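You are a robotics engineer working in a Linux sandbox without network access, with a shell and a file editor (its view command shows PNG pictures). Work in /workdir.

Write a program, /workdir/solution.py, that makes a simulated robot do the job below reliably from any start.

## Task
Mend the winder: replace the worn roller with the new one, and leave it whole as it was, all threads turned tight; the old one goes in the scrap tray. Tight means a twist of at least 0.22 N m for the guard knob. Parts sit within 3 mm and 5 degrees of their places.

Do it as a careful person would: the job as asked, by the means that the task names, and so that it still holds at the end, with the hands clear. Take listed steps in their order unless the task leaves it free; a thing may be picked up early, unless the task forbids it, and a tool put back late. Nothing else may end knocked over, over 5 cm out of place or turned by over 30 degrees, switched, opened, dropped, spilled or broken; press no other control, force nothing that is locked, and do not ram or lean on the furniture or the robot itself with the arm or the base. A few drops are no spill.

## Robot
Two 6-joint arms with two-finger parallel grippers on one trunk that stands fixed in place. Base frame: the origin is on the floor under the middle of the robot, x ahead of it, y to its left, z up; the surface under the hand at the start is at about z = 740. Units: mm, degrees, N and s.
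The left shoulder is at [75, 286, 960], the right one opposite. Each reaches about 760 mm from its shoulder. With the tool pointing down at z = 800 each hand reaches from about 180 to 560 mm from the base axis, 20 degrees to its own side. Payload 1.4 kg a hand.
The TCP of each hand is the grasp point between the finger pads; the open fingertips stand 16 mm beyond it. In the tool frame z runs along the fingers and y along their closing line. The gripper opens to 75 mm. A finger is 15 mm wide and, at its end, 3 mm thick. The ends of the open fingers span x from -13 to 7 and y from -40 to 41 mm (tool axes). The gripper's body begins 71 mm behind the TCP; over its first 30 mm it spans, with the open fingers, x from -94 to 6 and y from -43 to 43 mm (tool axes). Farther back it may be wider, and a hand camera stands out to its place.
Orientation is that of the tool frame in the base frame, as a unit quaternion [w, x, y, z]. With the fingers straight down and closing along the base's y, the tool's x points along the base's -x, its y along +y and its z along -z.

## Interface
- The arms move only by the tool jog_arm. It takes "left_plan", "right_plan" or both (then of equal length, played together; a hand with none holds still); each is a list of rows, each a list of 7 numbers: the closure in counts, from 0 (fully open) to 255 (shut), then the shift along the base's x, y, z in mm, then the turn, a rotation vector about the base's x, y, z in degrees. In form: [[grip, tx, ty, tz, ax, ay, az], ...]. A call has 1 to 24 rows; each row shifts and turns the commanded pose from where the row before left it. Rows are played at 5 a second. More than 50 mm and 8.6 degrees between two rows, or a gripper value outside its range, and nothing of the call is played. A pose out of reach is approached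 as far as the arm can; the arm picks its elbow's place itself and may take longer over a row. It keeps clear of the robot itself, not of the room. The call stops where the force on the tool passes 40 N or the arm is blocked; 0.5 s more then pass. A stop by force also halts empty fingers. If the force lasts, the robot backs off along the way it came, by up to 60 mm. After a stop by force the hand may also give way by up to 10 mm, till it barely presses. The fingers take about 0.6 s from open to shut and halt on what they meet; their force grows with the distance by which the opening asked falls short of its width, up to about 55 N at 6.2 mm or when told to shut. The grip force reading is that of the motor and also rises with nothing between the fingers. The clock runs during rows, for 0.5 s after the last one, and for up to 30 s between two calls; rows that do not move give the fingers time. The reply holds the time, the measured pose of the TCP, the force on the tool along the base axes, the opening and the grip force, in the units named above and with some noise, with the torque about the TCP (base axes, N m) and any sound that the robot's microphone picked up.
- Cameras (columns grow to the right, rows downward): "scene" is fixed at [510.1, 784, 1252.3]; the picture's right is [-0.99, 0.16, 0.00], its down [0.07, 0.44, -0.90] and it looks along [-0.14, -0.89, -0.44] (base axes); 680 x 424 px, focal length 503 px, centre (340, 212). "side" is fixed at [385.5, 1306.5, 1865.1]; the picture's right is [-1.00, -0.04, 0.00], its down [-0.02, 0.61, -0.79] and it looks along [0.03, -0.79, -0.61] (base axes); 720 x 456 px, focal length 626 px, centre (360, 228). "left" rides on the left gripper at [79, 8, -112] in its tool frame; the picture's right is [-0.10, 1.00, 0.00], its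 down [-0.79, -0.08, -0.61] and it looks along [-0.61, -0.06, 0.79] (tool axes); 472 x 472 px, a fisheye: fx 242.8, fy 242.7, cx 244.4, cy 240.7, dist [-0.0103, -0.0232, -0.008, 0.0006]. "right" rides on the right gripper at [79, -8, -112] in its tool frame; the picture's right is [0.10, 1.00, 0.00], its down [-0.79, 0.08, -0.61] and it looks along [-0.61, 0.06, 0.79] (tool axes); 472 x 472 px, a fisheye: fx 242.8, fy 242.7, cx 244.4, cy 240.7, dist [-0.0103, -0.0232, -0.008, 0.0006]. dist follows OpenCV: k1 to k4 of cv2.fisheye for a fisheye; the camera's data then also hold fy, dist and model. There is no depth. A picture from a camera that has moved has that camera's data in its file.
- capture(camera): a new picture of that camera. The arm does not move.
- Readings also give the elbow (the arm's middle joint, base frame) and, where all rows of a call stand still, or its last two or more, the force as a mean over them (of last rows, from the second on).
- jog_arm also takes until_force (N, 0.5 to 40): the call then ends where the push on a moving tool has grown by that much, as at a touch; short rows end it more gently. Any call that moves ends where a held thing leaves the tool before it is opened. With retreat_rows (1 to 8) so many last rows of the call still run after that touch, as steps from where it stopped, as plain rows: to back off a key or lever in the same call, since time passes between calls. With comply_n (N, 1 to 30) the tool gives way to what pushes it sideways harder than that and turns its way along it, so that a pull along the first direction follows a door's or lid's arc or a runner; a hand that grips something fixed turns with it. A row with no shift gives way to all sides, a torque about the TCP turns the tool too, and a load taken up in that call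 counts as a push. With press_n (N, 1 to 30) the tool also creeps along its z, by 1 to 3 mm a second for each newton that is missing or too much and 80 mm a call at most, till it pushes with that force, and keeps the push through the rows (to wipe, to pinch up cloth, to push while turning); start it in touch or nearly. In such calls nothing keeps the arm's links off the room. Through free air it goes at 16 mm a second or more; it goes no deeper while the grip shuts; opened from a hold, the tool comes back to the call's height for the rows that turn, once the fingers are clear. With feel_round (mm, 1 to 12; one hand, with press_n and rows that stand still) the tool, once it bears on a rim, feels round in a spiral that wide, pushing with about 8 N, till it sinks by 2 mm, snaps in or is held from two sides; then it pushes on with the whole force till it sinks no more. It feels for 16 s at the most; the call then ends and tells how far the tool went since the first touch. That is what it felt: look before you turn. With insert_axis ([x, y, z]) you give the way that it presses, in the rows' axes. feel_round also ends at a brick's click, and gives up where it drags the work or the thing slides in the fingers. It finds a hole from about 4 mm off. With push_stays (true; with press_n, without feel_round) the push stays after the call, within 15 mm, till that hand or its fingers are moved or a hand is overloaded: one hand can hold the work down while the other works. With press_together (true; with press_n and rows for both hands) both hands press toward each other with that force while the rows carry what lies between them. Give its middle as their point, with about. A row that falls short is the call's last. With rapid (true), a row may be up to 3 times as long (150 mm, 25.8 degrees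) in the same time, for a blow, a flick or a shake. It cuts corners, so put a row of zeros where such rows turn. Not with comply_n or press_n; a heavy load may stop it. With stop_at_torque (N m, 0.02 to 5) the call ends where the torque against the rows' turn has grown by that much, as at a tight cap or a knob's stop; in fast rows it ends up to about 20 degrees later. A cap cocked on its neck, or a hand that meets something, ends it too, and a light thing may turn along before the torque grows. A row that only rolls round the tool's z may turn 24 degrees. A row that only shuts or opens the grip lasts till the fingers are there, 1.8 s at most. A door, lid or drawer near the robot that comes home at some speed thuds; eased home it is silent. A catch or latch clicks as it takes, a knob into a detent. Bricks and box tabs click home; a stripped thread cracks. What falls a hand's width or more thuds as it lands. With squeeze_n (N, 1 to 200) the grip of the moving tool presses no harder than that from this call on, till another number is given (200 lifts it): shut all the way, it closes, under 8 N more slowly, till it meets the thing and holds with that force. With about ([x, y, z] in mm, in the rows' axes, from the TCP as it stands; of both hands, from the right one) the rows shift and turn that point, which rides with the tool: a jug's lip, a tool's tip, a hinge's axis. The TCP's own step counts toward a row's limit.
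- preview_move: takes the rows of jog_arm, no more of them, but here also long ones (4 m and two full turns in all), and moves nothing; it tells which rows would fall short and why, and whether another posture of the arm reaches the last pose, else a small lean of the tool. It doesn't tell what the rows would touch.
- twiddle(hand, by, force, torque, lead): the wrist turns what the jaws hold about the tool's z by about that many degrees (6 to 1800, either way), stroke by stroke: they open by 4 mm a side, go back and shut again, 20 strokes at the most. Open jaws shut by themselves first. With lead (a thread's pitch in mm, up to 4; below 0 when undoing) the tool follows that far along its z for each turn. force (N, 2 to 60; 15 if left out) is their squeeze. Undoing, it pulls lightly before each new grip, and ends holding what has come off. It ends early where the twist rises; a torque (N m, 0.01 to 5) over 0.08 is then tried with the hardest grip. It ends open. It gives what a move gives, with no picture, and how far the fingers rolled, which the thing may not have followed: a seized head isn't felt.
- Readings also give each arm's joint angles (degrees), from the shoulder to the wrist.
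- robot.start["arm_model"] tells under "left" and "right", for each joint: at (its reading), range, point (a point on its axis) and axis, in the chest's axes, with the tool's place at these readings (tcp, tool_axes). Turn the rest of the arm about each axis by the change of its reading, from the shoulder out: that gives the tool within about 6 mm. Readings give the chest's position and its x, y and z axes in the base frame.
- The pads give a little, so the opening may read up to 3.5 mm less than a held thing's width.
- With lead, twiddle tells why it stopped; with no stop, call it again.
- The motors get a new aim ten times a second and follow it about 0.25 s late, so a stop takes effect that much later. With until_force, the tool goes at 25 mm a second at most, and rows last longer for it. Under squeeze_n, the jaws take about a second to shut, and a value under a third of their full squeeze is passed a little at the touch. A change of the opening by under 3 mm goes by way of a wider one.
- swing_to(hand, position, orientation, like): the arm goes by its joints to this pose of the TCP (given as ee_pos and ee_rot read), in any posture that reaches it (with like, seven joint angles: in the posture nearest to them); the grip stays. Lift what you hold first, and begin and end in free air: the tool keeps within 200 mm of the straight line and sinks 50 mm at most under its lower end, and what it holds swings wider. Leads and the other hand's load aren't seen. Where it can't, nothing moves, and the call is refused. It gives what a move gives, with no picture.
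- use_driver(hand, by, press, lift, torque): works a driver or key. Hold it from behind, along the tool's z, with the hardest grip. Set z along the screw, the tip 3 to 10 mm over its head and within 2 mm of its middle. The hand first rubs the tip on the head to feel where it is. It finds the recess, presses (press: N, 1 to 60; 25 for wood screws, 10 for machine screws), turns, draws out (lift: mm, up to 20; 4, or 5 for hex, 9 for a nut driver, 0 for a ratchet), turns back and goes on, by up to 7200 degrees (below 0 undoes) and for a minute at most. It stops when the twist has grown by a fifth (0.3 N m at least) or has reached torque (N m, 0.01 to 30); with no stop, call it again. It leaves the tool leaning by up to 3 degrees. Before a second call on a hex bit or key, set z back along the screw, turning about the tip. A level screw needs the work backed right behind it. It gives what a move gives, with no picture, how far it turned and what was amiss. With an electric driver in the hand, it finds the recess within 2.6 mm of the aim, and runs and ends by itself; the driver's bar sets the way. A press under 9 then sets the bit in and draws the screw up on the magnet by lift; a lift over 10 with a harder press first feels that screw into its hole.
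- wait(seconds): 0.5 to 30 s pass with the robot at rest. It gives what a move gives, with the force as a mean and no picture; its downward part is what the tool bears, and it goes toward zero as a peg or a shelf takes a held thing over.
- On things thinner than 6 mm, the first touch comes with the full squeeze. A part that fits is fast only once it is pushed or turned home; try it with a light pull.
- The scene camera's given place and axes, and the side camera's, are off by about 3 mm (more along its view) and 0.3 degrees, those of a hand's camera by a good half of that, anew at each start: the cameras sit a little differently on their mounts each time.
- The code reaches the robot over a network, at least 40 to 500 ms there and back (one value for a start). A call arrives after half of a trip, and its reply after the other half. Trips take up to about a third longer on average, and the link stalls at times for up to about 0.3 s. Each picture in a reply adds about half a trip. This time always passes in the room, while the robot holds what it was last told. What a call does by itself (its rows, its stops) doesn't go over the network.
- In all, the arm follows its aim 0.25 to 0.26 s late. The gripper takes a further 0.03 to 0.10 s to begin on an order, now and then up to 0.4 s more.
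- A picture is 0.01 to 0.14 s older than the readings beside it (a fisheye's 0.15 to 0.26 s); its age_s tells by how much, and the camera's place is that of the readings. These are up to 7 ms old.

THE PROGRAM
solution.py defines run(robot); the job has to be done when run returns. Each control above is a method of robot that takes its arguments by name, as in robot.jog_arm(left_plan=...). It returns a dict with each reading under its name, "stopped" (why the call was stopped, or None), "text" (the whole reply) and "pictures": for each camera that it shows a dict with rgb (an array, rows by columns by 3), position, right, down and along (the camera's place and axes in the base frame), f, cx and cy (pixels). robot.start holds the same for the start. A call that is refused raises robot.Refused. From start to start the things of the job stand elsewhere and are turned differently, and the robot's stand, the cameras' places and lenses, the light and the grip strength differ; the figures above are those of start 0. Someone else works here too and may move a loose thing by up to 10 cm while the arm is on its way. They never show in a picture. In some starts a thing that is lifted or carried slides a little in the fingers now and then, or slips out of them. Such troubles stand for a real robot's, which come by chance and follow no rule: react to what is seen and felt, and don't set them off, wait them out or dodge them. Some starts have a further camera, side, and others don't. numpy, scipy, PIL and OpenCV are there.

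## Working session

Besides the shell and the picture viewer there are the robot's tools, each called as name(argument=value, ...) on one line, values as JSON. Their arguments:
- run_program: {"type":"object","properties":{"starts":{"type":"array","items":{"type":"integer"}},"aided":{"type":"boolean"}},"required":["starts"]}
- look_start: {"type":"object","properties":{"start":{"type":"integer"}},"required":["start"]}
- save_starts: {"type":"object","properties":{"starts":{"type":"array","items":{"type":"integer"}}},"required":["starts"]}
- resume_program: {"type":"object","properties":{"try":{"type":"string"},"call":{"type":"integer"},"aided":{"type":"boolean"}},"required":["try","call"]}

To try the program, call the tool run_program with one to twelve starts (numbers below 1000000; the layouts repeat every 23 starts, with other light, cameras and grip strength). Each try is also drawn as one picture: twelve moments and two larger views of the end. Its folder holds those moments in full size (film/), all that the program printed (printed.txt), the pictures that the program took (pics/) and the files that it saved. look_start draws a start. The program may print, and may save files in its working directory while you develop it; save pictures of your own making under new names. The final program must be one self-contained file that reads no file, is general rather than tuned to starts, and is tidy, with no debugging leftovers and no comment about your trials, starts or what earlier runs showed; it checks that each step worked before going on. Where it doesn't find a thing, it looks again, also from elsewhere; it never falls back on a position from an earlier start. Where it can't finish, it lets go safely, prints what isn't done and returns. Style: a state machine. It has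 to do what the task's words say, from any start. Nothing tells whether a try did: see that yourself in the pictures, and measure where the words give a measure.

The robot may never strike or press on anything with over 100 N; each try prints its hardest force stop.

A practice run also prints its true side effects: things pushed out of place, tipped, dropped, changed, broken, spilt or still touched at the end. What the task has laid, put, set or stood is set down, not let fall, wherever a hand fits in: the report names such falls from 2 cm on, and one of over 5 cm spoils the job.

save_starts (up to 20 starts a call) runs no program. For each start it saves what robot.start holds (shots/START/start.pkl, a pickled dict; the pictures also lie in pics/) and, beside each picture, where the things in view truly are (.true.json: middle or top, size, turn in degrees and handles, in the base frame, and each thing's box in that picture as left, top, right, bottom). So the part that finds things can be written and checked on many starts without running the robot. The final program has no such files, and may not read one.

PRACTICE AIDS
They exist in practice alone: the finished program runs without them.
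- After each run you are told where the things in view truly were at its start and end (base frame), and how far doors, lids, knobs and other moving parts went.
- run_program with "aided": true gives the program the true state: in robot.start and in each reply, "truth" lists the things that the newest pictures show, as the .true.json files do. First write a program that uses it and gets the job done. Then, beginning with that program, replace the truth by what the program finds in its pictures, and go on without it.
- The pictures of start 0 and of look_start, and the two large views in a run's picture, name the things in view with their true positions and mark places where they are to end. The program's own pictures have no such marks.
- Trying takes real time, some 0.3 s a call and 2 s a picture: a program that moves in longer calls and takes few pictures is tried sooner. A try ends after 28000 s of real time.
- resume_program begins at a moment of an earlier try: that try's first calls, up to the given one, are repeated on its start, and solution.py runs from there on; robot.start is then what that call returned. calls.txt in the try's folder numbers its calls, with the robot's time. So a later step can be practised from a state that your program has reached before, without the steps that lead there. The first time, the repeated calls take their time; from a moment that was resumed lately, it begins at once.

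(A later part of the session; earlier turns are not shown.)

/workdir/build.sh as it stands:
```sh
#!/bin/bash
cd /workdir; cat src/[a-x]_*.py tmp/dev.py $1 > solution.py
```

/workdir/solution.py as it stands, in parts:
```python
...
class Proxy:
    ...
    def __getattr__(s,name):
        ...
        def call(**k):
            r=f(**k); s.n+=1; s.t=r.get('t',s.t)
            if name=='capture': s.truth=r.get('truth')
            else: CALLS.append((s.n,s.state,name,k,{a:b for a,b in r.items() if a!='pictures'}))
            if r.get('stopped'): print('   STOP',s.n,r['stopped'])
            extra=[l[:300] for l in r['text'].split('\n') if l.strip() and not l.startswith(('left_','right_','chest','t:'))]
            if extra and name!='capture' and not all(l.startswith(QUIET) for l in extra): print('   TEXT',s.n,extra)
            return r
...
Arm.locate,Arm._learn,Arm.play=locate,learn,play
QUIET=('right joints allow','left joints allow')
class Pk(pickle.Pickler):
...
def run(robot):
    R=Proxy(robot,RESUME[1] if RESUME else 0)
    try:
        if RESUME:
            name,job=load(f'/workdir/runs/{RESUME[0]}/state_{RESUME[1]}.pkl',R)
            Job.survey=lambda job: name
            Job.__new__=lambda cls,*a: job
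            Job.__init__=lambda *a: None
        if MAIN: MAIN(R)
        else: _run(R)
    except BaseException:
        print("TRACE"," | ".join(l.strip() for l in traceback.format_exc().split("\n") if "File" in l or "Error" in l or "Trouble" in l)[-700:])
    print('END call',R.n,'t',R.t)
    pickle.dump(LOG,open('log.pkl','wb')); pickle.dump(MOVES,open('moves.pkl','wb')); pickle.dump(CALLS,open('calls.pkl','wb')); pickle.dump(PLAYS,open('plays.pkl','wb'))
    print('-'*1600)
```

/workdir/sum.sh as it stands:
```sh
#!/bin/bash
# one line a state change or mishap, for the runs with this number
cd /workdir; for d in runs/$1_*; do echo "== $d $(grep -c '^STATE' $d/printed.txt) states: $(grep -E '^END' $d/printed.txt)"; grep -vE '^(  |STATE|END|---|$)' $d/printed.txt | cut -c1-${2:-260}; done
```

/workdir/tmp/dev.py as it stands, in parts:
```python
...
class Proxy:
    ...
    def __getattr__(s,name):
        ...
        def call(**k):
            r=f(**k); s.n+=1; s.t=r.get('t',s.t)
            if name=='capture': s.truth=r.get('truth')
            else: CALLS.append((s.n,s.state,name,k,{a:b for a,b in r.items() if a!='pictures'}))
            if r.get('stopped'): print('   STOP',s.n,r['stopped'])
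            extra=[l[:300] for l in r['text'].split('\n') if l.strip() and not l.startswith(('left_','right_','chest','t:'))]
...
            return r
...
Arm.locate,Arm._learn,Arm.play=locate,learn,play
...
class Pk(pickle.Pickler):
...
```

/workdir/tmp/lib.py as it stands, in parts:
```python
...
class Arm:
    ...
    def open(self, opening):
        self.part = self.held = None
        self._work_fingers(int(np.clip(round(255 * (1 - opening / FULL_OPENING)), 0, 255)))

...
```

run_program(starts=[14,8,21,2,11,22,6,1,4,7], aided=true)

```text
start 14: the program ran to its end; ended at 921 s after 459 calls; force stops 0; side effects: none; picture: runs/024_start14/film.png
truly, at the start (base frame, mm): roller middle [584.0, -85.0, 752.0], turned 28.0 degrees; idler wheel middle [508.0, -50.0, 795.0], turned -90.0 degrees; spacer collar middle [463.0, -50.0, 814.0], turned -90.0 degrees; roller guard middle [485.0, -72.0, 833.0], turned -90.0 degrees; guard knob middle [485.0, -105.0, 838.0], turned -90.0 degrees; worn roller middle [463.0, -50.0, 795.0], turned -90.0 degrees; scrap tray top [485.0, 240.0, 744.0], turned 0.0 degrees; scrap tray middle [485.0, 240.0, 754.0], turned 0.0 degrees
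truly, at the end (base frame, mm): roller middle [463.0, -50.0, 795.0], turned 28.0 degrees; idler wheel middle [508.0, -50.0, 795.0], turned -90.0 degrees; spacer collar middle [508.0, -50.0, 814.0], turned -90.0 degrees; roller guard middle [485.0, -72.0, 833.0], turned -90.0 degrees; guard knob middle [485.0, -105.0, 838.0], turned -40.0 degrees; worn roller middle [484.0, 241.0, 756.0], turned -1.0 degrees; scrap tray top [485.0, 240.0, 744.0], turned 0.0 degrees; scrap tray middle [485.0, 240.0, 754.0], turned 0.0 degrees; leaflet middle [759.0, -94.0, 873.0], turned -98.0 degrees
.0 0.1
   twist 7.0 0.1
   twist 2.9 0.11
   TEXT 434 ["right hand out of reach, approached as far as the arm can: row 1 (row 1: the arm can't take that pose from this posture; short by 0.0 mm and 3.0 degrees)", "right joints allow a turn about the tool's z of: [100.0, -140.0]"]
   in 12 -59 0.13
   STOP 447 stopped in row 13 (right hand): the held thing left the tool; the commanded pose is now the measured one
   TEXT 447 ["right joints allow a turn about the tool's z of: [120.0, -120.0]", 'stopped in row 13 (right hand): the held thing left the tool; the commanded pose is now the measured one']
   in 13 23 0.06
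   twist 48.2 0.55
   twist 45.7 0.62
STATE inspect call 456 t 914.2
  pic 75 call 458 r n 157 d 2.1 at [-11.6 -35.2 166.9] 0
   seat guard [-1.53  0.15  1.37 -0.   -0.    0.  ]
   seat guard knob [-0.12 -0.43 -2.28  0.   -0.    0.  ]
The winder is mended.
END call 459 t 920.5
----------------------------------------------------------------------------------------------------------------------------------------------------------------------------------------------------------------------------------------------------------------------------------------------------------------------------------------------------------------------------------------------------------------------------------------------------------------------------------------------------------------------------------------------------------------------------------------------------------------------------------------------------------------------------------------------------------------------------------------------------------------------------------------------------------------------------------------------------------------------------------------------------------------------------------------------------------------------------------------------------------------------------------------------------------------------------------------------------------------------------------------------------------------------------------------------------------------------------------------------------------------------------------------------------------------------------------------------------------------------------------------------------------------------------------------------------------------------------------------------------------------------------------------------------------------------------------------------------------------------------------------------------------------

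start 8: the program ran to its end; ended at 1016 s after 487 calls; force stops 0; side effects: none; picture: runs/024_start8/film.png
truly, at the start (base frame, mm): roller middle [266.0, 12.0, 752.0], turned -24.0 degrees; idler wheel middle [408.0, -50.0, 795.0], turned -90.0 degrees; spacer collar middle [363.0, -50.0, 814.0], turned -90.0 degrees; spacer collar middle [408.0, -50.0, 814.0], turned -90.0 degrees; roller guard middle [385.0, -72.0, 833.0], turned -90.0 degrees; guard knob middle [385.0, -105.0, 838.0], turned -90.0 degrees; worn roller middle [363.0, -50.0, 795.0], turned -90.0 degrees; scrap tray top [385.0, 240.0, 744.0], turned 0.0 degrees; scrap tray middle [385.0, 240.0, 754.0], turned 0.0 degrees
truly, at the end (base frame, mm): roller middle [363.0, -50.0, 795.0], turned -123.0 degrees; idler wheel middle [408.0, -50.0, 795.0], turned -90.0 degrees; spacer collar middle [362.0, -49.0, 814.0], turned -90.0 degrees; spacer collar middle [408.0, -50.0, 814.0], turned -90.0 degrees; roller guard middle [384.0, -71.0, 833.0], turned -90.0 degrees; guard knob middle [385.0, -105.0, 838.0], turned -50.0 degrees; worn roller middle [375.0, 243.0, 756.0], turned 75.0 degrees; scrap tray top [385.0, 240.0, 744.0], turned 0.0 degrees; scrap tray middle [385.0, 240.0, 754.0], turned 0.0 degrees
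.4 119.9] 30
   over [  1.7  -54.55  97.95]
   on [ -0.84 -55.69  93.99]
   turned [  1.88 -53.14  93.18]
   pull 0.5
STATE tighten_knob call 413 t 809.4
   strokes (np.int64(-60), np.int64(120), 0)
   in 0 -60 0.06
   in 1 -59 0.08
   in 2 -60 0.06
  pic 90 call 429 r n 156 d 3.3 at [ -1.8 -51.8 112.3] 120
   in 3 -59 0.07
   in 4 -60 0.07
   in 5 -59 0.09
   in 6 -59 0.06
  pic 91 call 450 r n 145 d 0.7 at [  1.4 -54.5 112. ] 119
   in 7 -59 0.03
   in 8 -59 0.07
   in 9 -60 0.09
   in 10 -60 0.07
  pic 92 call 471 r n 145 d 0.2 at [  1.1 -53.9 111.8] 120
   in 11 -58 0.36
   twist 49.3 0.48
   twist 47.2 0.57
   twist 44.7 0.6
   twist 42.2 0.72
STATE inspect call 484 t 1010.3
  pic 93 call 486 r n 162 d 1.8 at [ -8.3 -35.9 163.9] 1
   seat guard [-1.18  0.44  1.2   0.    0.   -0.  ]
   seat guard knob [-0.04 -0.5  -1.15  0.   -0.    0.  ]
The winder is mended.
END call 487 t 1016.1
-------------------------------------------------------------------------------------------------------------------------------------------------------------------------------------------------------------------------------------------------------------------------------------------------------------------------------------------------------------------------------------------------------------------------------------------------------------------------------------------------------------------------------------------------------------------------------------------------------------------------------------------------------------------------------------------------------------------------------------------------------------------------------------------------------------------------------------------------------------------------------------------------------------------------------------------------------------------------------------------------------------------------------------------------------------------------------------------------------------------------------------------------------------------------------------------------------------------------------------------------------------------------------------------------------------------------------------------------------------------------------------------------------------------------------------------------------------------------------------------------------------------------------------------------------------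---------------------------------------------------------------------------------------------------

start 21: the program ran to its end; ended at 955 s after 489 calls; force stops 0; side effects: none; picture: runs/024_start21/film.png
truly, at the start (base frame, mm): roller middle [249.0, -155.0, 752.0], turned 25.0 degrees; idler wheel middle [408.0, -150.0, 795.0], turned -90.0 degrees; roller guard middle [385.0, -172.0, 833.0], turned -90.0 degrees; guard knob middle [385.0, -205.0, 838.0], turned -90.0 degrees; worn roller middle [363.0, -150.0, 795.0], turned -90.0 degrees; scrap tray top [385.0, 140.0, 744.0], turned 0.0 degrees; scrap tray middle [385.0, 140.0, 754.0], turned 0.0 degrees
truly, at the end (base frame, mm): roller middle [362.0, -150.0, 795.0], turned 84.0 degrees; idler wheel middle [407.0, -150.0, 795.0], turned -90.0 degrees; spacer collar middle [408.0, -150.0, 814.0], turned -90.0 degrees; roller guard middle [384.0, -171.0, 833.0], turned -90.0 degrees; guard knob middle [385.0, -205.0, 838.0], turned -36.0 degrees; worn roller middle [383.0, 140.0, 756.0], turned 58.0 degrees; scrap tray top [385.0, 140.0, 744.0], turned 0.0 degrees; scrap tray middle [385.0, 140.0, 754.0], turned 0.0 degrees
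 d 0.2 at [ -2.7 -52.5 121.2] 30
   over [  0.86 -54.24  97.05]
   on [ -0.47 -55.27  93.03]
   turned [ -5.08 -55.62  92.22]
   pull 0.3
STATE tighten_knob call 411 t 736.8
   strokes (np.int64(-60), np.int64(120), 0)
   in 0 -60 0.06
   in 1 -60 0.07
   in 2 -60 0.07
  pic 85 call 431 r n 153 d 2.8 at [ -0.8 -58.5 113.3] 120
   in 3 -60 0.06
   in 4 -60 0.06
   in 5 -59 0.06
   in 6 -60 0.07
  pic 86 call 453 r n 153 d 0.7 at [ -2.9 -56.5 111.7] 119
   in 7 -60 0.08
   in 8 -60 0.06
   in 9 -60 0.06
   in 10 -60 0.05
  pic 87 call 474 r n 159 d 0.3 at [ -2.7 -55.  111.8] 119
   in 11 -59 0.34
   twist 49.3 0.43
   twist 46.7 0.57
   twist 44.4 0.64
STATE inspect call 486 t 949.7
  pic 88 call 488 r n 183 d 4.0 at [-11.9 -32.3 166.2] 1
   seat guard [-1.92  0.04  1.93  0.   -0.   -0.  ]
   seat guard knob [-0.04 -0.82 -1.8   0.   -0.    0.  ]
The winder is mended.
END call 489 t 955.3
-------------------------------------------------------------------------------------------------------------------------------------------------------------------------------------------------------------------------------------------------------------------------------------------------------------------------------------------------------------------------------------------------------------------------------------------------------------------------------------------------------------------------------------------------------------------------------------------------------------------------------------------------------------------------------------------------------------------------------------------------------------------------------------------------------------------------------------------------------------------------------------------------------------------------------------------------------------------------------------------------------------------------------------------------------------------------------------------------------------------------------------------------------------------------------------------------------------------------------------------------------------------------------------------------------------------------------------------------------------------------------------------------------------------------------------------------------------------------------------------------------------------------------------------------------------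---------------------------------------------------------------------------------------------------

start 2: the program ran to its end; ended at 887 s after 395 calls; force stops 0; side effects: none; picture: runs/024_start2/film.png
truly, at the start (base frame, mm): roller middle [378.0, -388.0, 752.0], turned 96.0 degrees; idler wheel middle [458.0, -100.0, 795.0], turned -90.0 degrees; roller guard middle [435.0, -122.0, 833.0], turned -90.0 degrees; guard knob middle [435.0, -155.0, 838.0], turned -90.0 degrees; worn roller middle [413.0, -100.0, 795.0], turned -90.0 degrees; scrap tray top [435.0, 190.0, 744.0], turned 0.0 degrees; scrap tray middle [435.0, 190.0, 754.0], turned 0.0 degrees
truly, at the end (base frame, mm): roller middle [412.0, -100.0, 795.0], turned 95.0 degrees; idler wheel middle [457.0, -100.0, 795.0], turned -90.0 degrees; spacer collar middle [458.0, -100.0, 814.0], turned -90.0 degrees; roller guard middle [434.0, -121.0, 833.0], turned -90.0 degrees; guard knob middle [435.0, -155.0, 838.0], turned -42.0 degrees; worn roller middle [435.0, 196.0, 756.0], turned 90.0 degrees; scrap tray top [435.0, 197.0, 744.0], turned 0.0 degrees; scrap tray middle [435.0, 197.0, 754.0], turned 0.0 degrees; leaflet middle [698.0, 13.0, 873.0], turned -75.0 degrees
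99 d 1.0 at [ -3.1 -55.7 123.3] 30
   over [  0.43 -55.    97.58]
   on [ -0.46 -55.8   90.99]
   turned [ -0.35 -53.42  90.6 ]
   pull 0.7
STATE tighten_knob call 317 t 657.1
   strokes (np.int64(-60), np.int64(120), 0)
   in 0 -60 0.09
   in 1 -60 0.05
   in 2 -60 0.08
  pic 66 call 336 r n 146 d 2.9 at [ -5.8 -59.1 111. ] 119
   in 3 -60 0.06
   in 4 -60 0.04
   in 5 -60 0.04
   in 6 -60 0.06
  pic 67 call 359 r n 153 d 0.9 at [ -4.  -57.9 111.8] 119
   in 7 -60 0.1
   in 8 -60 0.08
   in 9 -61 0.1
   in 10 -60 0.06
  pic 68 call 380 r n 150 d 0.4 at [ -4.5 -57.6 110.9] 119
   in 11 -58 0.26
   twist 49.1 0.45
   twist 47.2 0.56
   twist 44.3 0.67
STATE inspect call 392 t 880.3
  pic 69 call 394 r n 198 d 2.3 at [-12.1 -35.4 164.3] 0
   seat guard [-1.51  0.28  1.54  0.   -0.   -0.  ]
   seat guard knob [-0.05 -0.67 -1.66  0.   -0.    0.  ]
The winder is mended.
END call 395 t 886.7
-------------------------------------------------------------------------------------------------------------------------------------------------------------------------------------------------------------------------------------------------------------------------------------------------------------------------------------------------------------------------------------------------------------------------------------------------------------------------------------------------------------------------------------------------------------------------------------------------------------------------------------------------------------------------------------------------------------------------------------------------------------------------------------------------------------------------------------------------------------------------------------------------------------------------------------------------------------------------------------------------------------------------------------------------------------------------------------------------------------------------------------------------------------------------------------------------------------------------------------------------------------------------------------------------------------------------------------------------------------------------------------------------------------------------------------------------------------------------------------------------------------------------------------------------------------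---------------------------------------------------------------------------------------------------

start 11: the program ran to its end; ended at 917 s after 369 calls; force stops 0; side effects: none; picture: runs/024_start11/film.png
truly, at the start (base frame, mm): roller middle [572.0, -385.0, 752.0], turned -8.0 degrees; idler wheel middle [508.0, -50.0, 795.0], turned -90.0 degrees; roller guard middle [485.0, -72.0, 833.0], turned -90.0 degrees; guard knob middle [485.0, -105.0, 838.0], turned -90.0 degrees; worn roller middle [463.0, -50.0, 795.0], turned -90.0 degrees; scrap tray top [485.0, 240.0, 744.0], turned 0.0 degrees; scrap tray middle [485.0, 240.0, 754.0], turned 0.0 degrees
truly, at the end (base frame, mm): roller middle [462.0, -50.0, 795.0], turned -9.0 degrees; idler wheel middle [508.0, -50.0, 795.0], turned -90.0 degrees; spacer collar middle [508.0, -50.0, 814.0], turned -90.0 degrees; roller guard middle [485.0, -72.0, 833.0], turned -90.0 degrees; guard knob middle [485.0, -105.0, 838.0], turned -41.0 degrees; worn roller middle [483.0, 240.0, 756.0], turned -1.0 degrees; scrap tray top [485.0, 240.0, 744.0], turned 0.0 degrees; scrap tray middle [485.0, 240.0, 754.0], turned 0.0 degrees; leaflet middle [767.0, -16.0, 873.0], turned -109.0 degrees
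2.0 at [  1.9 -58.8 112.6] 119
   in 3 -60 0.1
   in 4 -60 0.05
   in 5 -59 0.07
   in 6 -60 0.06
  pic 66 call 335 r n 152 d 0.7 at [ -1.2 -59.2 110.1] 119
   in 7 -59 0.1
   in 8 -59 0.07
   in 9 -60 0.07
   in 10 -59 0.05
  pic 67 call 353 r n 142 d 0.6 at [  0.2 -59.1 109.6] 120
   STOP 358 stopped in row 16 (right hand): the torque grew by the amount asked; the commanded pose is now the measured one
   TEXT 358 ["right joints allow a turn about the tool's z of: [90.0, -150.0]", 'stopped in row 16 (right hand): the torque grew by the amount asked; the commanded pose is now the measured one']
   in 11 -10 0.21
   twist 49.0 0.51
   twist 47.0 0.64
STATE inspect call 366 t 909.3
  pic 68 call 368 r n 174 d 2.2 at [ -9.3 -32.9 163.7] 1
   seat guard [-1.36 -0.11  1.86  0.   -0.   -0.  ]
   seat guard knob [-0.04 -0.5  -1.74  0.   -0.    0.  ]
The winder is mended.
END call 369 t 917.1
-------------------------------------------------------------------------------------------------------------------------------------------------------------------------------------------------------------------------------------------------------------------------------------------------------------------------------------------------------------------------------------------------------------------------------------------------------------------------------------------------------------------------------------------------------------------------------------------------------------------------------------------------------------------------------------------------------------------------------------------------------------------------------------------------------------------------------------------------------------------------------------------------------------------------------------------------------------------------------------------------------------------------------------------------------------------------------------------------------------------------------------------------------------------------------------------------------------------------------------------------------------------------------------------------------------------------------------------------------------------------------------------------------------------------------------------------------------------------------------------------------------------------------------------------------------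---------------------------------------------------------------------------------------------------

start 22: the program ran to its end; ended at 1133 s after 502 calls; force stops 0; side effects: none; picture: runs/024_start22/film.png
truly, at the start (base frame, mm): roller middle [297.0, -307.0, 752.0], turned 78.0 degrees; idler wheel middle [458.0, -150.0, 795.0], turned -90.0 degrees; roller guard middle [435.0, -172.0, 833.0], turned -90.0 degrees; guard knob middle [435.0, -205.0, 838.0], turned -90.0 degrees; worn roller middle [413.0, -150.0, 795.0], turned -90.0 degrees; scrap tray top [435.0, 140.0, 744.0], turned 0.0 degrees; scrap tray middle [435.0, 140.0, 754.0], turned 0.0 degrees; leaflet middle [659.0, -179.0, 873.0], turned -92.0 degrees
truly, at the end (base frame, mm): roller middle [413.0, -150.0, 795.0], turned 63.0 degrees; idler wheel middle [458.0, -150.0, 795.0], turned -90.0 degrees; spacer collar middle [458.0, -150.0, 814.0], turned -90.0 degrees; roller guard middle [434.0, -171.0, 833.0], turned -90.0 degrees; guard knob middle [435.0, -205.0, 838.0], turned -37.0 degrees; worn roller middle [434.0, 142.0, 756.0], turned -13.0 degrees; scrap tray top [435.0, 140.0, 744.0], turned 0.0 degrees; leaflet middle [659.0, -179.0, 873.0], turned -92.0 degrees; scrap tray middle [435.0, 140.0, 754.0], turned 0.0 degrees
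l's z of: [220.0, -20.0]", 'stopped in row 4 (right hand): the torque grew by the amount asked; the commanded pose is now the measured one']
   in 7 116 0.05
   twist 46.8 0.08
   twist 44.4 0.07
   twist 41.2 0.1
   twist 38.3 0.07
   twist 34.8 0.07
   twist 33.6 0.07
   twist 28.9 0.09
   twist 27.5 0.05
   twist 22.9 0.1
   twist 21.6 0.08
   twist 16.7 0.02
   twist 15.4 0.08
   twist 11.0 0.06
   twist 9.2 0.05
   twist 5.1 0.04
   in 8 -60 0.03
   in 9 -60 0.07
   in 10 -59 0.1
  pic 70 call 473 r n 118 d 0.5 at [  4.4 -56.5 114.3] 119
   in 11 -60 0.06
   in 12 -60 0.09
   in 13 -60 0.09
   in 14 -58 0.4
   twist 49.2 0.51
   twist 48.1 0.7
STATE inspect call 499 t 1125.8
  pic 71 call 501 r n 197 d 2.8 at [ -4.9 -33.  166.7] 0
   seat guard [-1.53 -0.27  1.75  0.   -0.   -0.  ]
   seat guard knob [-0.04 -1.01 -1.79  0.    0.    0.  ]
The winder is mended.
END call 502 t 1132.9
-------------------------------------------------------------------------------------------------------------------------------------------------------------------------------------------------------------------------------------------------------------------------------------------------------------------------------------------------------------------------------------------------------------------------------------------------------------------------------------------------------------------------------------------------------------------------------------------------------------------------------------------------------------------------------------------------------------------------------------------------------------------------------------------------------------------------------------------------------------------------------------------------------------------------------------------------------------------------------------------------------------------------------------------------------------------------------------------------------------------------------------------------------------------------------------------------------------------------------------------------------------------------------------------------------------------------------------------------------------------------------------------------------------------------------------------------------------------------------------------------------------------------------------------------------------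---------------------------------------------------------------------------------------------------

start 6: the program ran to its end; ended at 757 s after 375 calls; force stops 0; side effects: none; picture: runs/024_start6/film.png
truly, at the start (base frame, mm): roller middle [354.0, -427.0, 752.0], turned -75.0 degrees; idler wheel middle [508.0, -150.0, 795.0], turned -90.0 degrees; spacer collar middle [463.0, -150.0, 814.0], turned -90.0 degrees; spacer collar middle [508.0, -150.0, 814.0], turned -90.0 degrees; roller guard middle [485.0, -172.0, 833.0], turned -90.0 degrees; guard knob middle [485.0, -205.0, 838.0], turned -90.0 degrees; worn roller middle [463.0, -150.0, 795.0], turned -90.0 degrees; scrap tray top [485.0, 140.0, 744.0], turned 0.0 degrees; scrap tray middle [485.0, 140.0, 754.0], turned 0.0 degrees
truly, at the end (base frame, mm): roller middle [462.0, -150.0, 795.0], turned -90.0 degrees; idler wheel middle [508.0, -150.0, 795.0], turned -90.0 degrees; spacer collar middle [463.0, -150.0, 814.0], turned -113.0 degrees; spacer collar middle [508.0, -150.0, 814.0], turned -90.0 degrees; roller guard middle [484.0, -171.0, 833.0], turned -90.0 degrees; guard knob middle [485.0, -205.0, 838.0], turned -40.0 degrees; worn roller middle [481.0, 137.0, 756.0], turned -15.0 degrees; scrap tray top [485.0, 134.0, 744.0], turned 0.0 degrees; scrap tray middle [485.0, 134.0, 754.0], turned 0.0 degrees; leaflet middle [768.0, -212.0, 873.0], turned -93.0 degrees
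109.5] 120
   in 3 -60 0.06
   in 4 -60 0.1
   in 5 -59 0.09
   in 6 -59 0.05
  pic 66 call 342 r n 152 d 0.3 at [  0.6 -56.7 110.1] 120
   in 7 -60 0.06
   in 8 -59 0.02
   in 9 -60 0.07
   in 10 -60 0.06
  pic 67 call 361 r n 144 d 0.2 at [  0.8 -56.2 111.1] 120
   STOP 363 stopped in row 15 (right hand): the torque grew by the amount asked; the commanded pose is now the measured one
   TEXT 363 ["right joints allow a turn about the tool's z of: [90.0, -150.0]", 'stopped in row 15 (right hand): the torque grew by the amount asked; the commanded pose is now the measured one']
   in 11 -18 0.05
   twist 49.1 0.44
   twist 47.1 0.56
   twist 44.9 0.65
STATE inspect call 372 t 751.4
  pic 68 call 374 r n 181 d 2.1 at [ -6.4 -36.2 166.3] 1
   seat guard [-1.25  0.71  1.63  0.   -0.   -0.  ]
   seat guard knob [ 0.02 -0.3  -1.39  0.    0.    0.  ]
The winder is mended.
END call 375 t 757.4
-------------------------------------------------------------------------------------------------------------------------------------------------------------------------------------------------------------------------------------------------------------------------------------------------------------------------------------------------------------------------------------------------------------------------------------------------------------------------------------------------------------------------------------------------------------------------------------------------------------------------------------------------------------------------------------------------------------------------------------------------------------------------------------------------------------------------------------------------------------------------------------------------------------------------------------------------------------------------------------------------------------------------------------------------------------------------------------------------------------------------------------------------------------------------------------------------------------------------------------------------------------------------------------------------------------------------------------------------------------------------------------------------------------------------------------------------------------------------------------------------------------------------------------------------------------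---------------------------------------------------------------------------------------------------

start 1: the program ran to its end; ended at 829 s after 385 calls; force stops 0; side effects: none; picture: runs/024_start1/film.png
truly, at the start (base frame, mm): roller middle [412.0, -441.0, 752.0], turned -65.0 degrees; idler wheel middle [508.0, -100.0, 795.0], turned -90.0 degrees; spacer collar middle [463.0, -100.0, 814.0], turned -90.0 degrees; roller guard middle [485.0, -122.0, 833.0], turned -90.0 degrees; guard knob middle [485.0, -155.0, 838.0], turned -90.0 degrees; worn roller middle [463.0, -100.0, 795.0], turned -90.0 degrees; scrap tray top [485.0, 190.0, 744.0], turned 0.0 degrees; scrap tray middle [485.0, 190.0, 754.0], turned 0.0 degrees; leaflet middle [689.0, -157.0, 873.0], turned -84.0 degrees
truly, at the end (base frame, mm): roller middle [462.0, -100.0, 795.0], turned -66.0 degrees; idler wheel middle [508.0, -100.0, 795.0], turned -90.0 degrees; spacer collar middle [462.0, -100.0, 814.0], turned -88.0 degrees; spacer collar middle [508.0, -100.0, 814.0], turned -90.0 degrees; roller guard middle [484.0, -121.0, 833.0], turned -90.0 degrees; guard knob middle [485.0, -155.0, 838.0], turned -38.0 degrees; worn roller middle [485.0, 191.0, 756.0], turned -15.0 degrees; scrap tray top [485.0, 190.0, 744.0], turned 0.0 degrees; leaflet middle [689.0, -157.0, 873.0], turned -84.0 degrees; scrap tray middle [485.0, 190.0, 754.0], turned 0.0 degrees
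 111.9] 119
   in 3 -60 0.07
   in 4 -59 0.05
   in 5 -60 0.06
   in 6 -60 0.08
  pic 66 call 350 r n 109 d 0.6 at [  0.2 -59.4 113.6] 119
   in 7 -60 0.05
   in 8 -60 0.03
   in 9 -60 0.1
   in 10 -60 0.08
  pic 67 call 370 r n 108 d 0.4 at [ -0.3 -58.9 113.3] 119
   STOP 373 stopped in row 19 (right hand): the torque grew by the amount asked; the commanded pose is now the measured one
   TEXT 373 ["right joints allow a turn about the tool's z of: [50.0, -190.0]", 'stopped in row 19 (right hand): the torque grew by the amount asked; the commanded pose is now the measured one']
   in 11 -50 -0.02
   twist 49.0 0.5
   twist 47.2 0.6
   twist 44.9 0.67
STATE inspect call 382 t 822.0
  pic 68 call 384 r n 196 d 3.3 at [ -7.7 -34.  165.4] 1
   seat guard [-1.66  0.22  1.81  0.   -0.   -0.  ]
   seat guard knob [ 0.02 -0.74 -1.86  0.    0.    0.  ]
The winder is mended.
END call 385 t 828.5
-------------------------------------------------------------------------------------------------------------------------------------------------------------------------------------------------------------------------------------------------------------------------------------------------------------------------------------------------------------------------------------------------------------------------------------------------------------------------------------------------------------------------------------------------------------------------------------------------------------------------------------------------------------------------------------------------------------------------------------------------------------------------------------------------------------------------------------------------------------------------------------------------------------------------------------------------------------------------------------------------------------------------------------------------------------------------------------------------------------------------------------------------------------------------------------------------------------------------------------------------------------------------------------------------------------------------------------------------------------------------------------------------------------------------------------------------------------------------------------------------------------------------------------------------------------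---------------------------------------------------------------------------------------------------

start 4: the program ran to its end; ended at 641 s after 304 calls; force stops 0; side effects: none; picture: runs/024_start4/film.png
truly, at the start (base frame, mm): roller middle [583.0, -31.0, 752.0], turned 155.0 degrees; idler wheel middle [508.0, -100.0, 795.0], turned -90.0 degrees; spacer collar middle [463.0, -100.0, 814.0], turned -90.0 degrees; spacer collar middle [508.0, -100.0, 814.0], turned -90.0 degrees; roller guard middle [485.0, -122.0, 833.0], turned -90.0 degrees; guard knob middle [485.0, -155.0, 838.0], turned -90.0 degrees; worn roller middle [463.0, -100.0, 795.0], turned -90.0 degrees; scrap tray top [485.0, 190.0, 744.0], turned 0.0 degrees; scrap tray middle [485.0, 190.0, 754.0], turned 0.0 degrees
truly, at the end (base frame, mm): roller middle [580.0, -34.0, 752.0], turned 170.0 degrees; idler wheel middle [507.0, -100.0, 795.0], turned -91.0 degrees; spacer collar middle [387.0, -427.0, 747.0], turned -90.0 degrees; spacer collar middle [508.0, -99.0, 814.0], turned -110.0 degrees; roller guard middle [367.0, -147.0, 752.0], turned -90.0 degrees; guard knob middle [444.0, -371.0, 753.0], turned -105.0 degrees; worn roller middle [478.0, 191.0, 756.0], turned -89.0 degrees; scrap tray top [485.0, 190.0, 744.0], turned 0.0 degrees; leaflet middle [802.0, -2.0, 873.0], turned -74.0 degrees; scrap tray middle [485.0, 190.0, 754.0], turned 0.0 degrees
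far: 2']
   TEXT 297 ["right joints allow a turn about the tool's z of: [90.0, -140.0]", 'stops so far: 2']
  pic 65 call 298 r n 0 d 3.1 at [92.6 68.4 80.9] 0
   TEXT 299 ["right joints allow a turn about the tool's z of: [90.0, -140.0]", 'stops so far: 2']
  pic 66 call 300 r n 0 d 0.2 at [101.3  74.   44.6] 0
   between new roller 0.38 0.2
fit_new_roller: the new roller is not between the fingers
   TEXT 301 ["right joints allow a turn about the tool's z of: [90.0, -140.0]", 'stops so far: 2']
   TEXT 302 ["right joints allow a turn about the tool's z of: [90.0, -10.0]", 'stops so far: 2']
   TEXT 303 ["right joints allow a turn about the tool's z of: [90.0, -10.0]", 'stops so far: 2']
   TEXT 304 ["right joints allow a turn about the tool's z of: [90.0, -140.0]", 'stops so far: 2']
Not done: fit new roller, fit collar, fit guard, fit knob, tighten knob, inspect
END call 304 t 640.7
-------------------------------------------------------------------------------------------------------------------------------------------------------------------------------------------------------------------------------------------------------------------------------------------------------------------------------------------------------------------------------------------------------------------------------------------------------------------------------------------------------------------------------------------------------------------------------------------------------------------------------------------------------------------------------------------------------------------------------------------------------------------------------------------------------------------------------------------------------------------------------------------------------------------------------------------------------------------------------------------------------------------------------------------------------------------------------------------------------------------------------------------------------------------------------------------------------------------------------------------------------------------------------------------------------------------------------------------------------------------------------------------------------------------------------------------------------------------------------------------------------------------------------------------------------------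---------------------------------------------------------------------------------------------------

start 7: the program ran to its end; ended at 876 s after 404 calls; force stops 0; side effects: none; picture: runs/024_start7/film.png
truly, at the start (base frame, mm): roller middle [453.0, -425.0, 752.0], turned -31.0 degrees; idler wheel middle [508.0, -150.0, 795.0], turned -90.0 degrees; roller guard middle [485.0, -172.0, 833.0], turned -90.0 degrees; guard knob middle [485.0, -205.0, 838.0], turned -90.0 degrees; worn roller middle [463.0, -150.0, 795.0], turned -90.0 degrees; scrap tray top [485.0, 140.0, 744.0], turned 0.0 degrees; scrap tray middle [485.0, 140.0, 754.0], turned 0.0 degrees
truly, at the end (base frame, mm): roller middle [462.0, -150.0, 795.0], turned -34.0 degrees; idler wheel middle [508.0, -150.0, 795.0], turned -90.0 degrees; spacer collar middle [508.0, -150.0, 814.0], turned -90.0 degrees; roller guard middle [484.0, -171.0, 833.0], turned -90.0 degrees; guard knob middle [485.0, -205.0, 838.0], turned -40.0 degrees; worn roller middle [486.0, 139.0, 756.0], turned -14.0 degrees; scrap tray top [485.0, 140.0, 744.0], turned 0.0 degrees; scrap tray middle [485.0, 140.0, 754.0], turned 0.0 degrees; leaflet middle [748.0, -86.0, 873.0], turned -71.0 degrees
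6 d 0.2 at [ -0.2 -54.7 120.2] 30
   over [  1.4  -54.76  97.63]
   on [ -1.66 -55.23  93.23]
   turned [ -1.76 -52.61  92.86]
   pull 0.8
STATE tighten_knob call 330 t 670.1
   strokes (np.int64(-60), np.int64(120), 5)
   in 0 -60 0.09
   in 1 -60 0.08
   in 2 -60 0.06
  pic 71 call 348 r n 136 d 1.7 at [ -1.4 -58.9 112.3] 119
   in 3 -60 0.02
   in 4 -60 0.05
   in 5 -60 0.07
   in 6 -60 0.06
  pic 72 call 369 r n 141 d 0.5 at [  0.  -59.6 112.8] 119
   in 7 -60 0.08
   in 8 -60 0.09
   in 9 -60 0.06
   in 10 -60 0.08
  pic 73 call 390 r n 145 d 0.2 at [ -0.  -59.7 113.2] 119
   in 11 -58 0.35
   twist 48.7 0.48
   twist 47.0 0.6
   twist 44.4 0.69
STATE inspect call 401 t 869.8
  pic 74 call 403 r n 175 d 1.7 at [ -8.3 -37.5 164.9] 0
   seat guard [-1.26  0.37  1.48  0.   -0.    0.  ]
   seat guard knob [-0.1  -0.58 -1.33  0.   -0.    0.  ]
The winder is mended.
END call 404 t 876.4
-------------------------------------------------------------------------------------------------------------------------------------------------------------------------------------------------------------------------------------------------------------------------------------------------------------------------------------------------------------------------------------------------------------------------------------------------------------------------------------------------------------------------------------------------------------------------------------------------------------------------------------------------------------------------------------------------------------------------------------------------------------------------------------------------------------------------------------------------------------------------------------------------------------------------------------------------------------------------------------------------------------------------------------------------------------------------------------------------------------------------------------------------------------------------------------------------------------------------------------------------------------------------------------------------------------------------------------------------------------------------------------------------------------------------------------------------------------------------------------------------------------------------------------------------------------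---------------------------------------------------------------------------------------------------
```

```bash
cd /workdir && sed -i "s/print('-'\*1600)/print('-'*3000)/" tmp/dev.py && python3 - <<'E'
s=open('tmp/dev.py').read()
s=s.replace("""            if extra and name!='capture' and not all(l.startswith(QUIET) for l in extra): print('   TEXT',s.n,extra)""","""            extra=[l for l in extra if not l.startswith(QUIET)]
            if extra and name!='capture': print('   TEXT',s.n,extra)""").replace("QUIET=('right joints allow','left joints allow')","QUIET=('right joints allow','left joints allow','stops so far','stopped in')")
open('tmp/dev.py','w').write(s)
E
./sum.sh 024; for d in runs/024_*; do echo $d $(grep STATE $d/printed.txt | awk '{printf "%s ", $4-p; p=$4}') STOPS $(grep -c STOP $d/printed.txt) reach $(grep -c "out of reach" $d/printed.txt); done; grep -v "TEXT.*joints allow[^']*\"\(, 'stops so far: .'\)\?\]$" runs/024_start4/printed.txt | awk '/STATE fit_new/{f=1} f' | head -32 | cut -c1-260
```

```text
== runs/024_start1 12 states: END call 385 t 828.5
The winder is mended.
== runs/024_start11 12 states: END call 369 t 917.1
The winder is mended.
== runs/024_start14 12 states: END call 459 t 920.5
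The winder is mended.
== runs/024_start2 12 states: END call 395 t 886.7
The winder is mended.
== runs/024_start21 13 states: END call 489 t 955.3
take_off_guard: the right arm was stopped: stopped in row 9 (right hand): the held thing left the tool; the commanded pose is now the measured one
The winder is mended.
== runs/024_start22 12 states: END call 502 t 1132.9
The winder is mended.
== runs/024_start4 12 states: END call 304 t 640.7
fit_new_roller: the right arm was stopped: stopped in row 24 (right hand): the arm was blocked; the commanded pose is now the measured one
fit_new_roller: the right arm was stopped: stopped in row 18 (right hand): the arm was blocked; the commanded pose is now the measured one
fit_new_roller: the new roller is not between the fingers
fit_new_roller: the new roller is not between the fingers
fit_new_roller: the new roller is not between the fingers
fit_new_roller: the new roller is not between the fingers
Not done: fit new roller, fit collar, fit guard, fit knob, tighten knob, inspect
== runs/024_start6 12 states: END call 375 t 757.4
The winder is mended.
== runs/024_start7 13 states: END call 404 t 876.4
fit_new_roller: the right arm was stopped: stopped in row 10 (right hand): the held thing left the tool; the commanded pose is now the measured one
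The winder is mended.
== runs/024_start8 13 states: END call 487 t 1016.1
fit_new_roller: the new roller does not go over its pin
The winder is mended.
runs/024_start1 2 6 95 20 19 21 22 33 35 36 26 67 STOPS 1 reach 0
runs/024_start11 2 6 90 22 19 21 23 30 35 34 20 64 STOPS 1 reach 0
runs/024_start14 2 10 88 22 21 21 23 44 31 46 20 128 STOPS 3 reach 2
runs/024_start2 2 6 91 21 24 21 24 33 28 44 23 75 STOPS 0 reach 0
runs/024_start21 2 6 90 16 19 20 21 27 30 31 129 20 75 STOPS 1 reach 0
runs/024_start22 2 6 100 21 21 23 23 23 28 64 22 166 STOPS 4 reach 0
runs/024_start4 2 6 98 20 19 22 25 21 11 24 9 29 STOPS 2 reach 0
runs/024_start6 2 6 95 20 20 23 22 27 34 31 22 70 STOPS 1 reach 0
runs/024_start7 2 6 99 22 20 21 24 24 37 26 29 20 71 STOPS 1 reach 0
runs/024_start8 2 6 93 21 21 21 28 71 35 27 62 26 71 STOPS 0 reach 0
STATE fit_new_roller call 192 t 410.1
  pic 38 call 197 r n 0 d 2.5 at [95.9 73.8 84.7] 0
  pic 39 call 204 l n 0 d 0.8 at [107.9  69.9  86. ] 0
   STOP 208 stopped in row 24 (right hand): the arm was blocked; the commanded pose is now the measured one
   TEXT 208 ["right joints allow a turn about the tool's z of: [90.0, -140.0]", 'stops so far: 1', 'stopped in row 24 (right hand): the arm was blocked; the commanded pose is now the measured one']
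   TEXT 209 ['stops so far: 1']
fit_new_roller: the right arm was stopped: stopped in row 24 (right hand): the arm was blocked; the commanded pose is now the measured one
   TEXT 210 ["right joints allow a turn about the tool's z of: [90.0, -140.0]", 'stops so far: 1']
   TEXT 211 ["right joints allow a turn about the tool's z of: [90.0, -140.0]", 'stops so far: 1']
   TEXT 212 ["right joints allow a turn about the tool's z of: [90.0, -140.0]", 'stops so far: 1']
   TEXT 213 ["right joints allow a turn about the tool's z of: [90.0, -140.0]", 'stops so far: 1']
STATE fit_new_roller call 213 t 470.1
   TEXT 214 ["right joints allow a turn about the tool's z of: [90.0, -140.0]", 'stops so far: 1']
   TEXT 215 ["right joints allow a turn about the tool's z of: [90.0, -140.0]", 'stops so far: 1']
  pic 40 call 216 r n 0 d 0.1 at [97.9 63.5 68.1] 0
   TEXT 217 ["right joints allow a turn about the tool's z of: [90.0, -140.0]", 'stops so far: 1']
  pic 41 call 218 r n 0 d 0.3 at [104.9  63.3 182.3] 4
   TEXT 219 ["right joints allow a turn about the tool's z of: [0.0, -60.0]", 'stops so far: 1']
  pic 42 call 220 r n 0 d 0.2 at [ 99.   61.6 153.9] 77
   STOP 221 stopped in row 18 (right hand): the arm was blocked; the commanded pose is now the measured one
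   TEXT 221 ["right joints allow a turn about the tool's z of: [100.0, -140.0]", 'stops so far: 2', 'stopped in row 18 (right hand): the arm was blocked; the commanded pose is now the measured one']
   TEXT 222 ['stops so far: 2']
fit_new_roller: the right arm was stopped: stopped in row 18 (right hand): the arm was blocked; the commanded pose is now the measured one
   TEXT 223 ["right joints allow a turn about the tool's z of: [100.0, -140.0]", 'stops so far: 2']
   TEXT 224 ["right joints allow a turn about the tool's z of: [100.0, -140.0]", 'stops so far: 2']
STATE fit_new_roller call 224 t 491.7
   TEXT 225 ["right joints allow a turn about the tool's z of: [100.0, -140.0]", 'stops so far: 2']
   TEXT 226 ["right joints allow a turn about the tool's z of: [90.0, -140.0]", 'stops so far: 2']
  pic 43 call 227 r n 0 d 0.1 at [94.5 60.  56.4] 0
   TEXT 228 ["right joints allow a turn about the tool's z of: [90.0, -140.0]", 'stops so far: 2']
  pic 44 call 229 r n 0 d 0.0 at [104.8  62.8 172.3] 3
   TEXT 230 ["right joints allow a turn about the tool's z of: [90.0, -140.0]", 'stops so far: 2']
```

```bash
cd /workdir && ls && wc -l src/*.py && cat build.sh sum.sh last.sh && cat tmp/dev.py
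```

```text
build.sh
last.sh
old
pics
runs
shots
solution.py
src
start0
sum.sh
tmp
  125 src/a_head.py
  159 src/b_view.py
  272 src/c_winder.py
  343 src/d_arm.py
  345 src/e_bench.py
  329 src/f_job.py
 1573 total
#!/bin/bash
cd /workdir; cat src/[a-x]_*.py tmp/dev.py $1 > solution.py
#!/bin/bash
# one line a state change or mishap, for the runs with this number
cd /workdir; for d in runs/$1_*; do echo "== $d $(grep -c '^STATE' $d/printed.txt) states: $(grep -E '^END' $d/printed.txt)"; grep -vE '^(  |STATE|END|---|$)' $d/printed.txt | cut -c1-${2:-260}; done
#!/bin/bash
cd /workdir; for d in $(ls -d runs/* | tail -${1:-1}); do echo == $d; grep -v '^$' $d/printed.txt | cut -c1-${2:-400}; done


# ======== DEV
import pickle, sys, types, traceback
np.set_printoptions(precision=2,suppress=True,linewidth=160)
LOG=[]; MOVES=[]; CALLS=[]; PLAYS=[]
PARTS={p.name:p for p in (KNOB,GUARD,COLLAR,WORN_ROLLER,NEW_ROLLER,TRAY)}
class Proxy:
    def __init__(s,robot,n=0): s.r=robot; s.n=n; s.start=robot.start; s.Refused=robot.Refused; s.t=robot.start.get('t',0); s.truth=None; s.state=''
    def __getattr__(s,name):
        f=getattr(s.r,name)
        def call(**k):
            r=f(**k); s.n+=1; s.t=r.get('t',s.t)
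            if name=='capture': s.truth=r.get('truth')
            else: CALLS.append((s.n,s.state,name,k,{a:b for a,b in r.items() if a!='pictures'}))
            if r.get('stopped'): print('   STOP',s.n,r['stopped'])
            extra=[l[:300] for l in r['text'].split('\n') if l.strip() and not l.startswith(('left_','right_','chest','t:'))]
            extra=[l for l in extra if not l.startswith(QUIET)]
            if extra and name!='capture': print('   TEXT',s.n,extra)
            return r
        return call
_capture,_locate,_learn=Arm.capture,Arm.locate,Arm._learn
def locate(arm,v):
    p0=arm.pose; n=_locate(arm,v); t=arm.pose; R=arm.robot
    LOG.append(dict(tag=f'{R.state} {sys._getframe(2).f_code.co_name}',n=n,call=R.n,t=R.t,hand=arm.hand,rgb=v.rgb.astype(np.uint8),gain=v.gain,p=v.pose.p,R=v.pose.R,focal=v.focal,centre=v.centre,dist=v.dist,q=arm.q,gap=arm.gap,tp=t.p,tR=t.R,d=p0.to(t),truth=R.truth,part=arm.part and arm.part.name,held=arm.held and (arm.held.p,arm.held.R)))
    print(f'  pic {len(LOG)-1} call {R.n} {arm.hand[0]} n {n} d {norm(p0.to(t)[:3]):.1f} at',t.p.round(1),round(yaw_of(t)))
    return n
def learn(arm,wanted,ways):
    MOVES.append((arm.hand,sys._getframe(1).f_code.co_name,wanted,arm.q,ways,arm.lag.copy(),arm.sag.copy())); _learn(arm,wanted,ways)
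_play=Arm.play
def play(arm,path,**o):
    q0=arm.q; r=_play(arm,path,**o)
    PLAYS.append(dict(call=arm.robot.n,hand=arm.hand,who=[sys._getframe(i).f_code.co_name for i in (1,2,3)],q0=q0,path=np.array(path),sag=arm.sag.copy(),lag=arm.lag_at(path[-1]),q=arm.q,part=arm.part and arm.part.name,f=arm.reply[arm.hand+'_ft_force'],pose=arm.pose.p,want=arm.pose_at(path[-1]).p))
    return r
Arm.locate,Arm._learn,Arm.play=locate,learn,play
QUIET=('right joints allow','left joints allow','stops so far','stopped in')
class Pk(pickle.Pickler):
    def persistent_id(s,o):
        if isinstance(o,Part): return ('part',o.name)
        if isinstance(o,Proxy): return ('robot',)
        if isinstance(o,type) and o.__name__ in ('Pose','Arm','Chain','Job','Strokes'): return ('cls',o.__name__)
        for p in PARTS.values():
            if p.seat is not None and o is p.seat: return ('seat',p.name)
    def reducer_override(s,o):
        if type(o).__name__ in ('Pose','Arm','Chain','Job','Strokes'): return object.__new__,(type(o),),o.__dict__
        return NotImplemented
def load(f,robot):
    class U(pickle.Unpickler):
        def persistent_load(s,k): return robot if k[0]=='robot' else globals()[k[1]] if k[0]=='cls' else PARTS[k[1]] if k[0]=='part' else PARTS[k[1]].seat
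    return U(open(f,'rb')).load()
def hook(name):
    f=getattr(Job,name)
    def g(job):
        R=job.right.robot; R.state=name
        print(f'STATE {name} call {R.n} t {R.t}')
        try: Pk(open(f'state_{R.n}.pkl','wb')).dump((name,job))
        except Exception as e: print('no pickle')
        if name==STOP: raise SystemExit
        return f(job)
    setattr(Job,name,g)
for _n in list(Job.__dict__):
    if _n in STATES: hook(_n)
RESUME=STOP=MAIN=None
_run=run
def run(robot):
    R=Proxy(robot,RESUME[1] if RESUME else 0)
    try:
        if RESUME:
            name,job=load(f'/workdir/runs/{RESUME[0]}/state_{RESUME[1]}.pkl',R)
            Job.survey=lambda job: name
            Job.__new__=lambda cls,*a: job
            Job.__init__=lambda *a: None
        if MAIN: MAIN(R)
        else: _run(R)
    except BaseException:
        print("TRACE"," | ".join(l.strip() for l in traceback.format_exc().split("\n") if "File" in l or "Error" in l or "Trouble" in l)[-700:])
    print('END call',R.n,'t',R.t)
    pickle.dump(LOG,open('log.pkl','wb')); pickle.dump(MOVES,open('moves.pkl','wb')); pickle.dump(CALLS,open('calls.pkl','wb')); pickle.dump(PLAYS,open('plays.pkl','wb'))
    print('-'*3000)
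```

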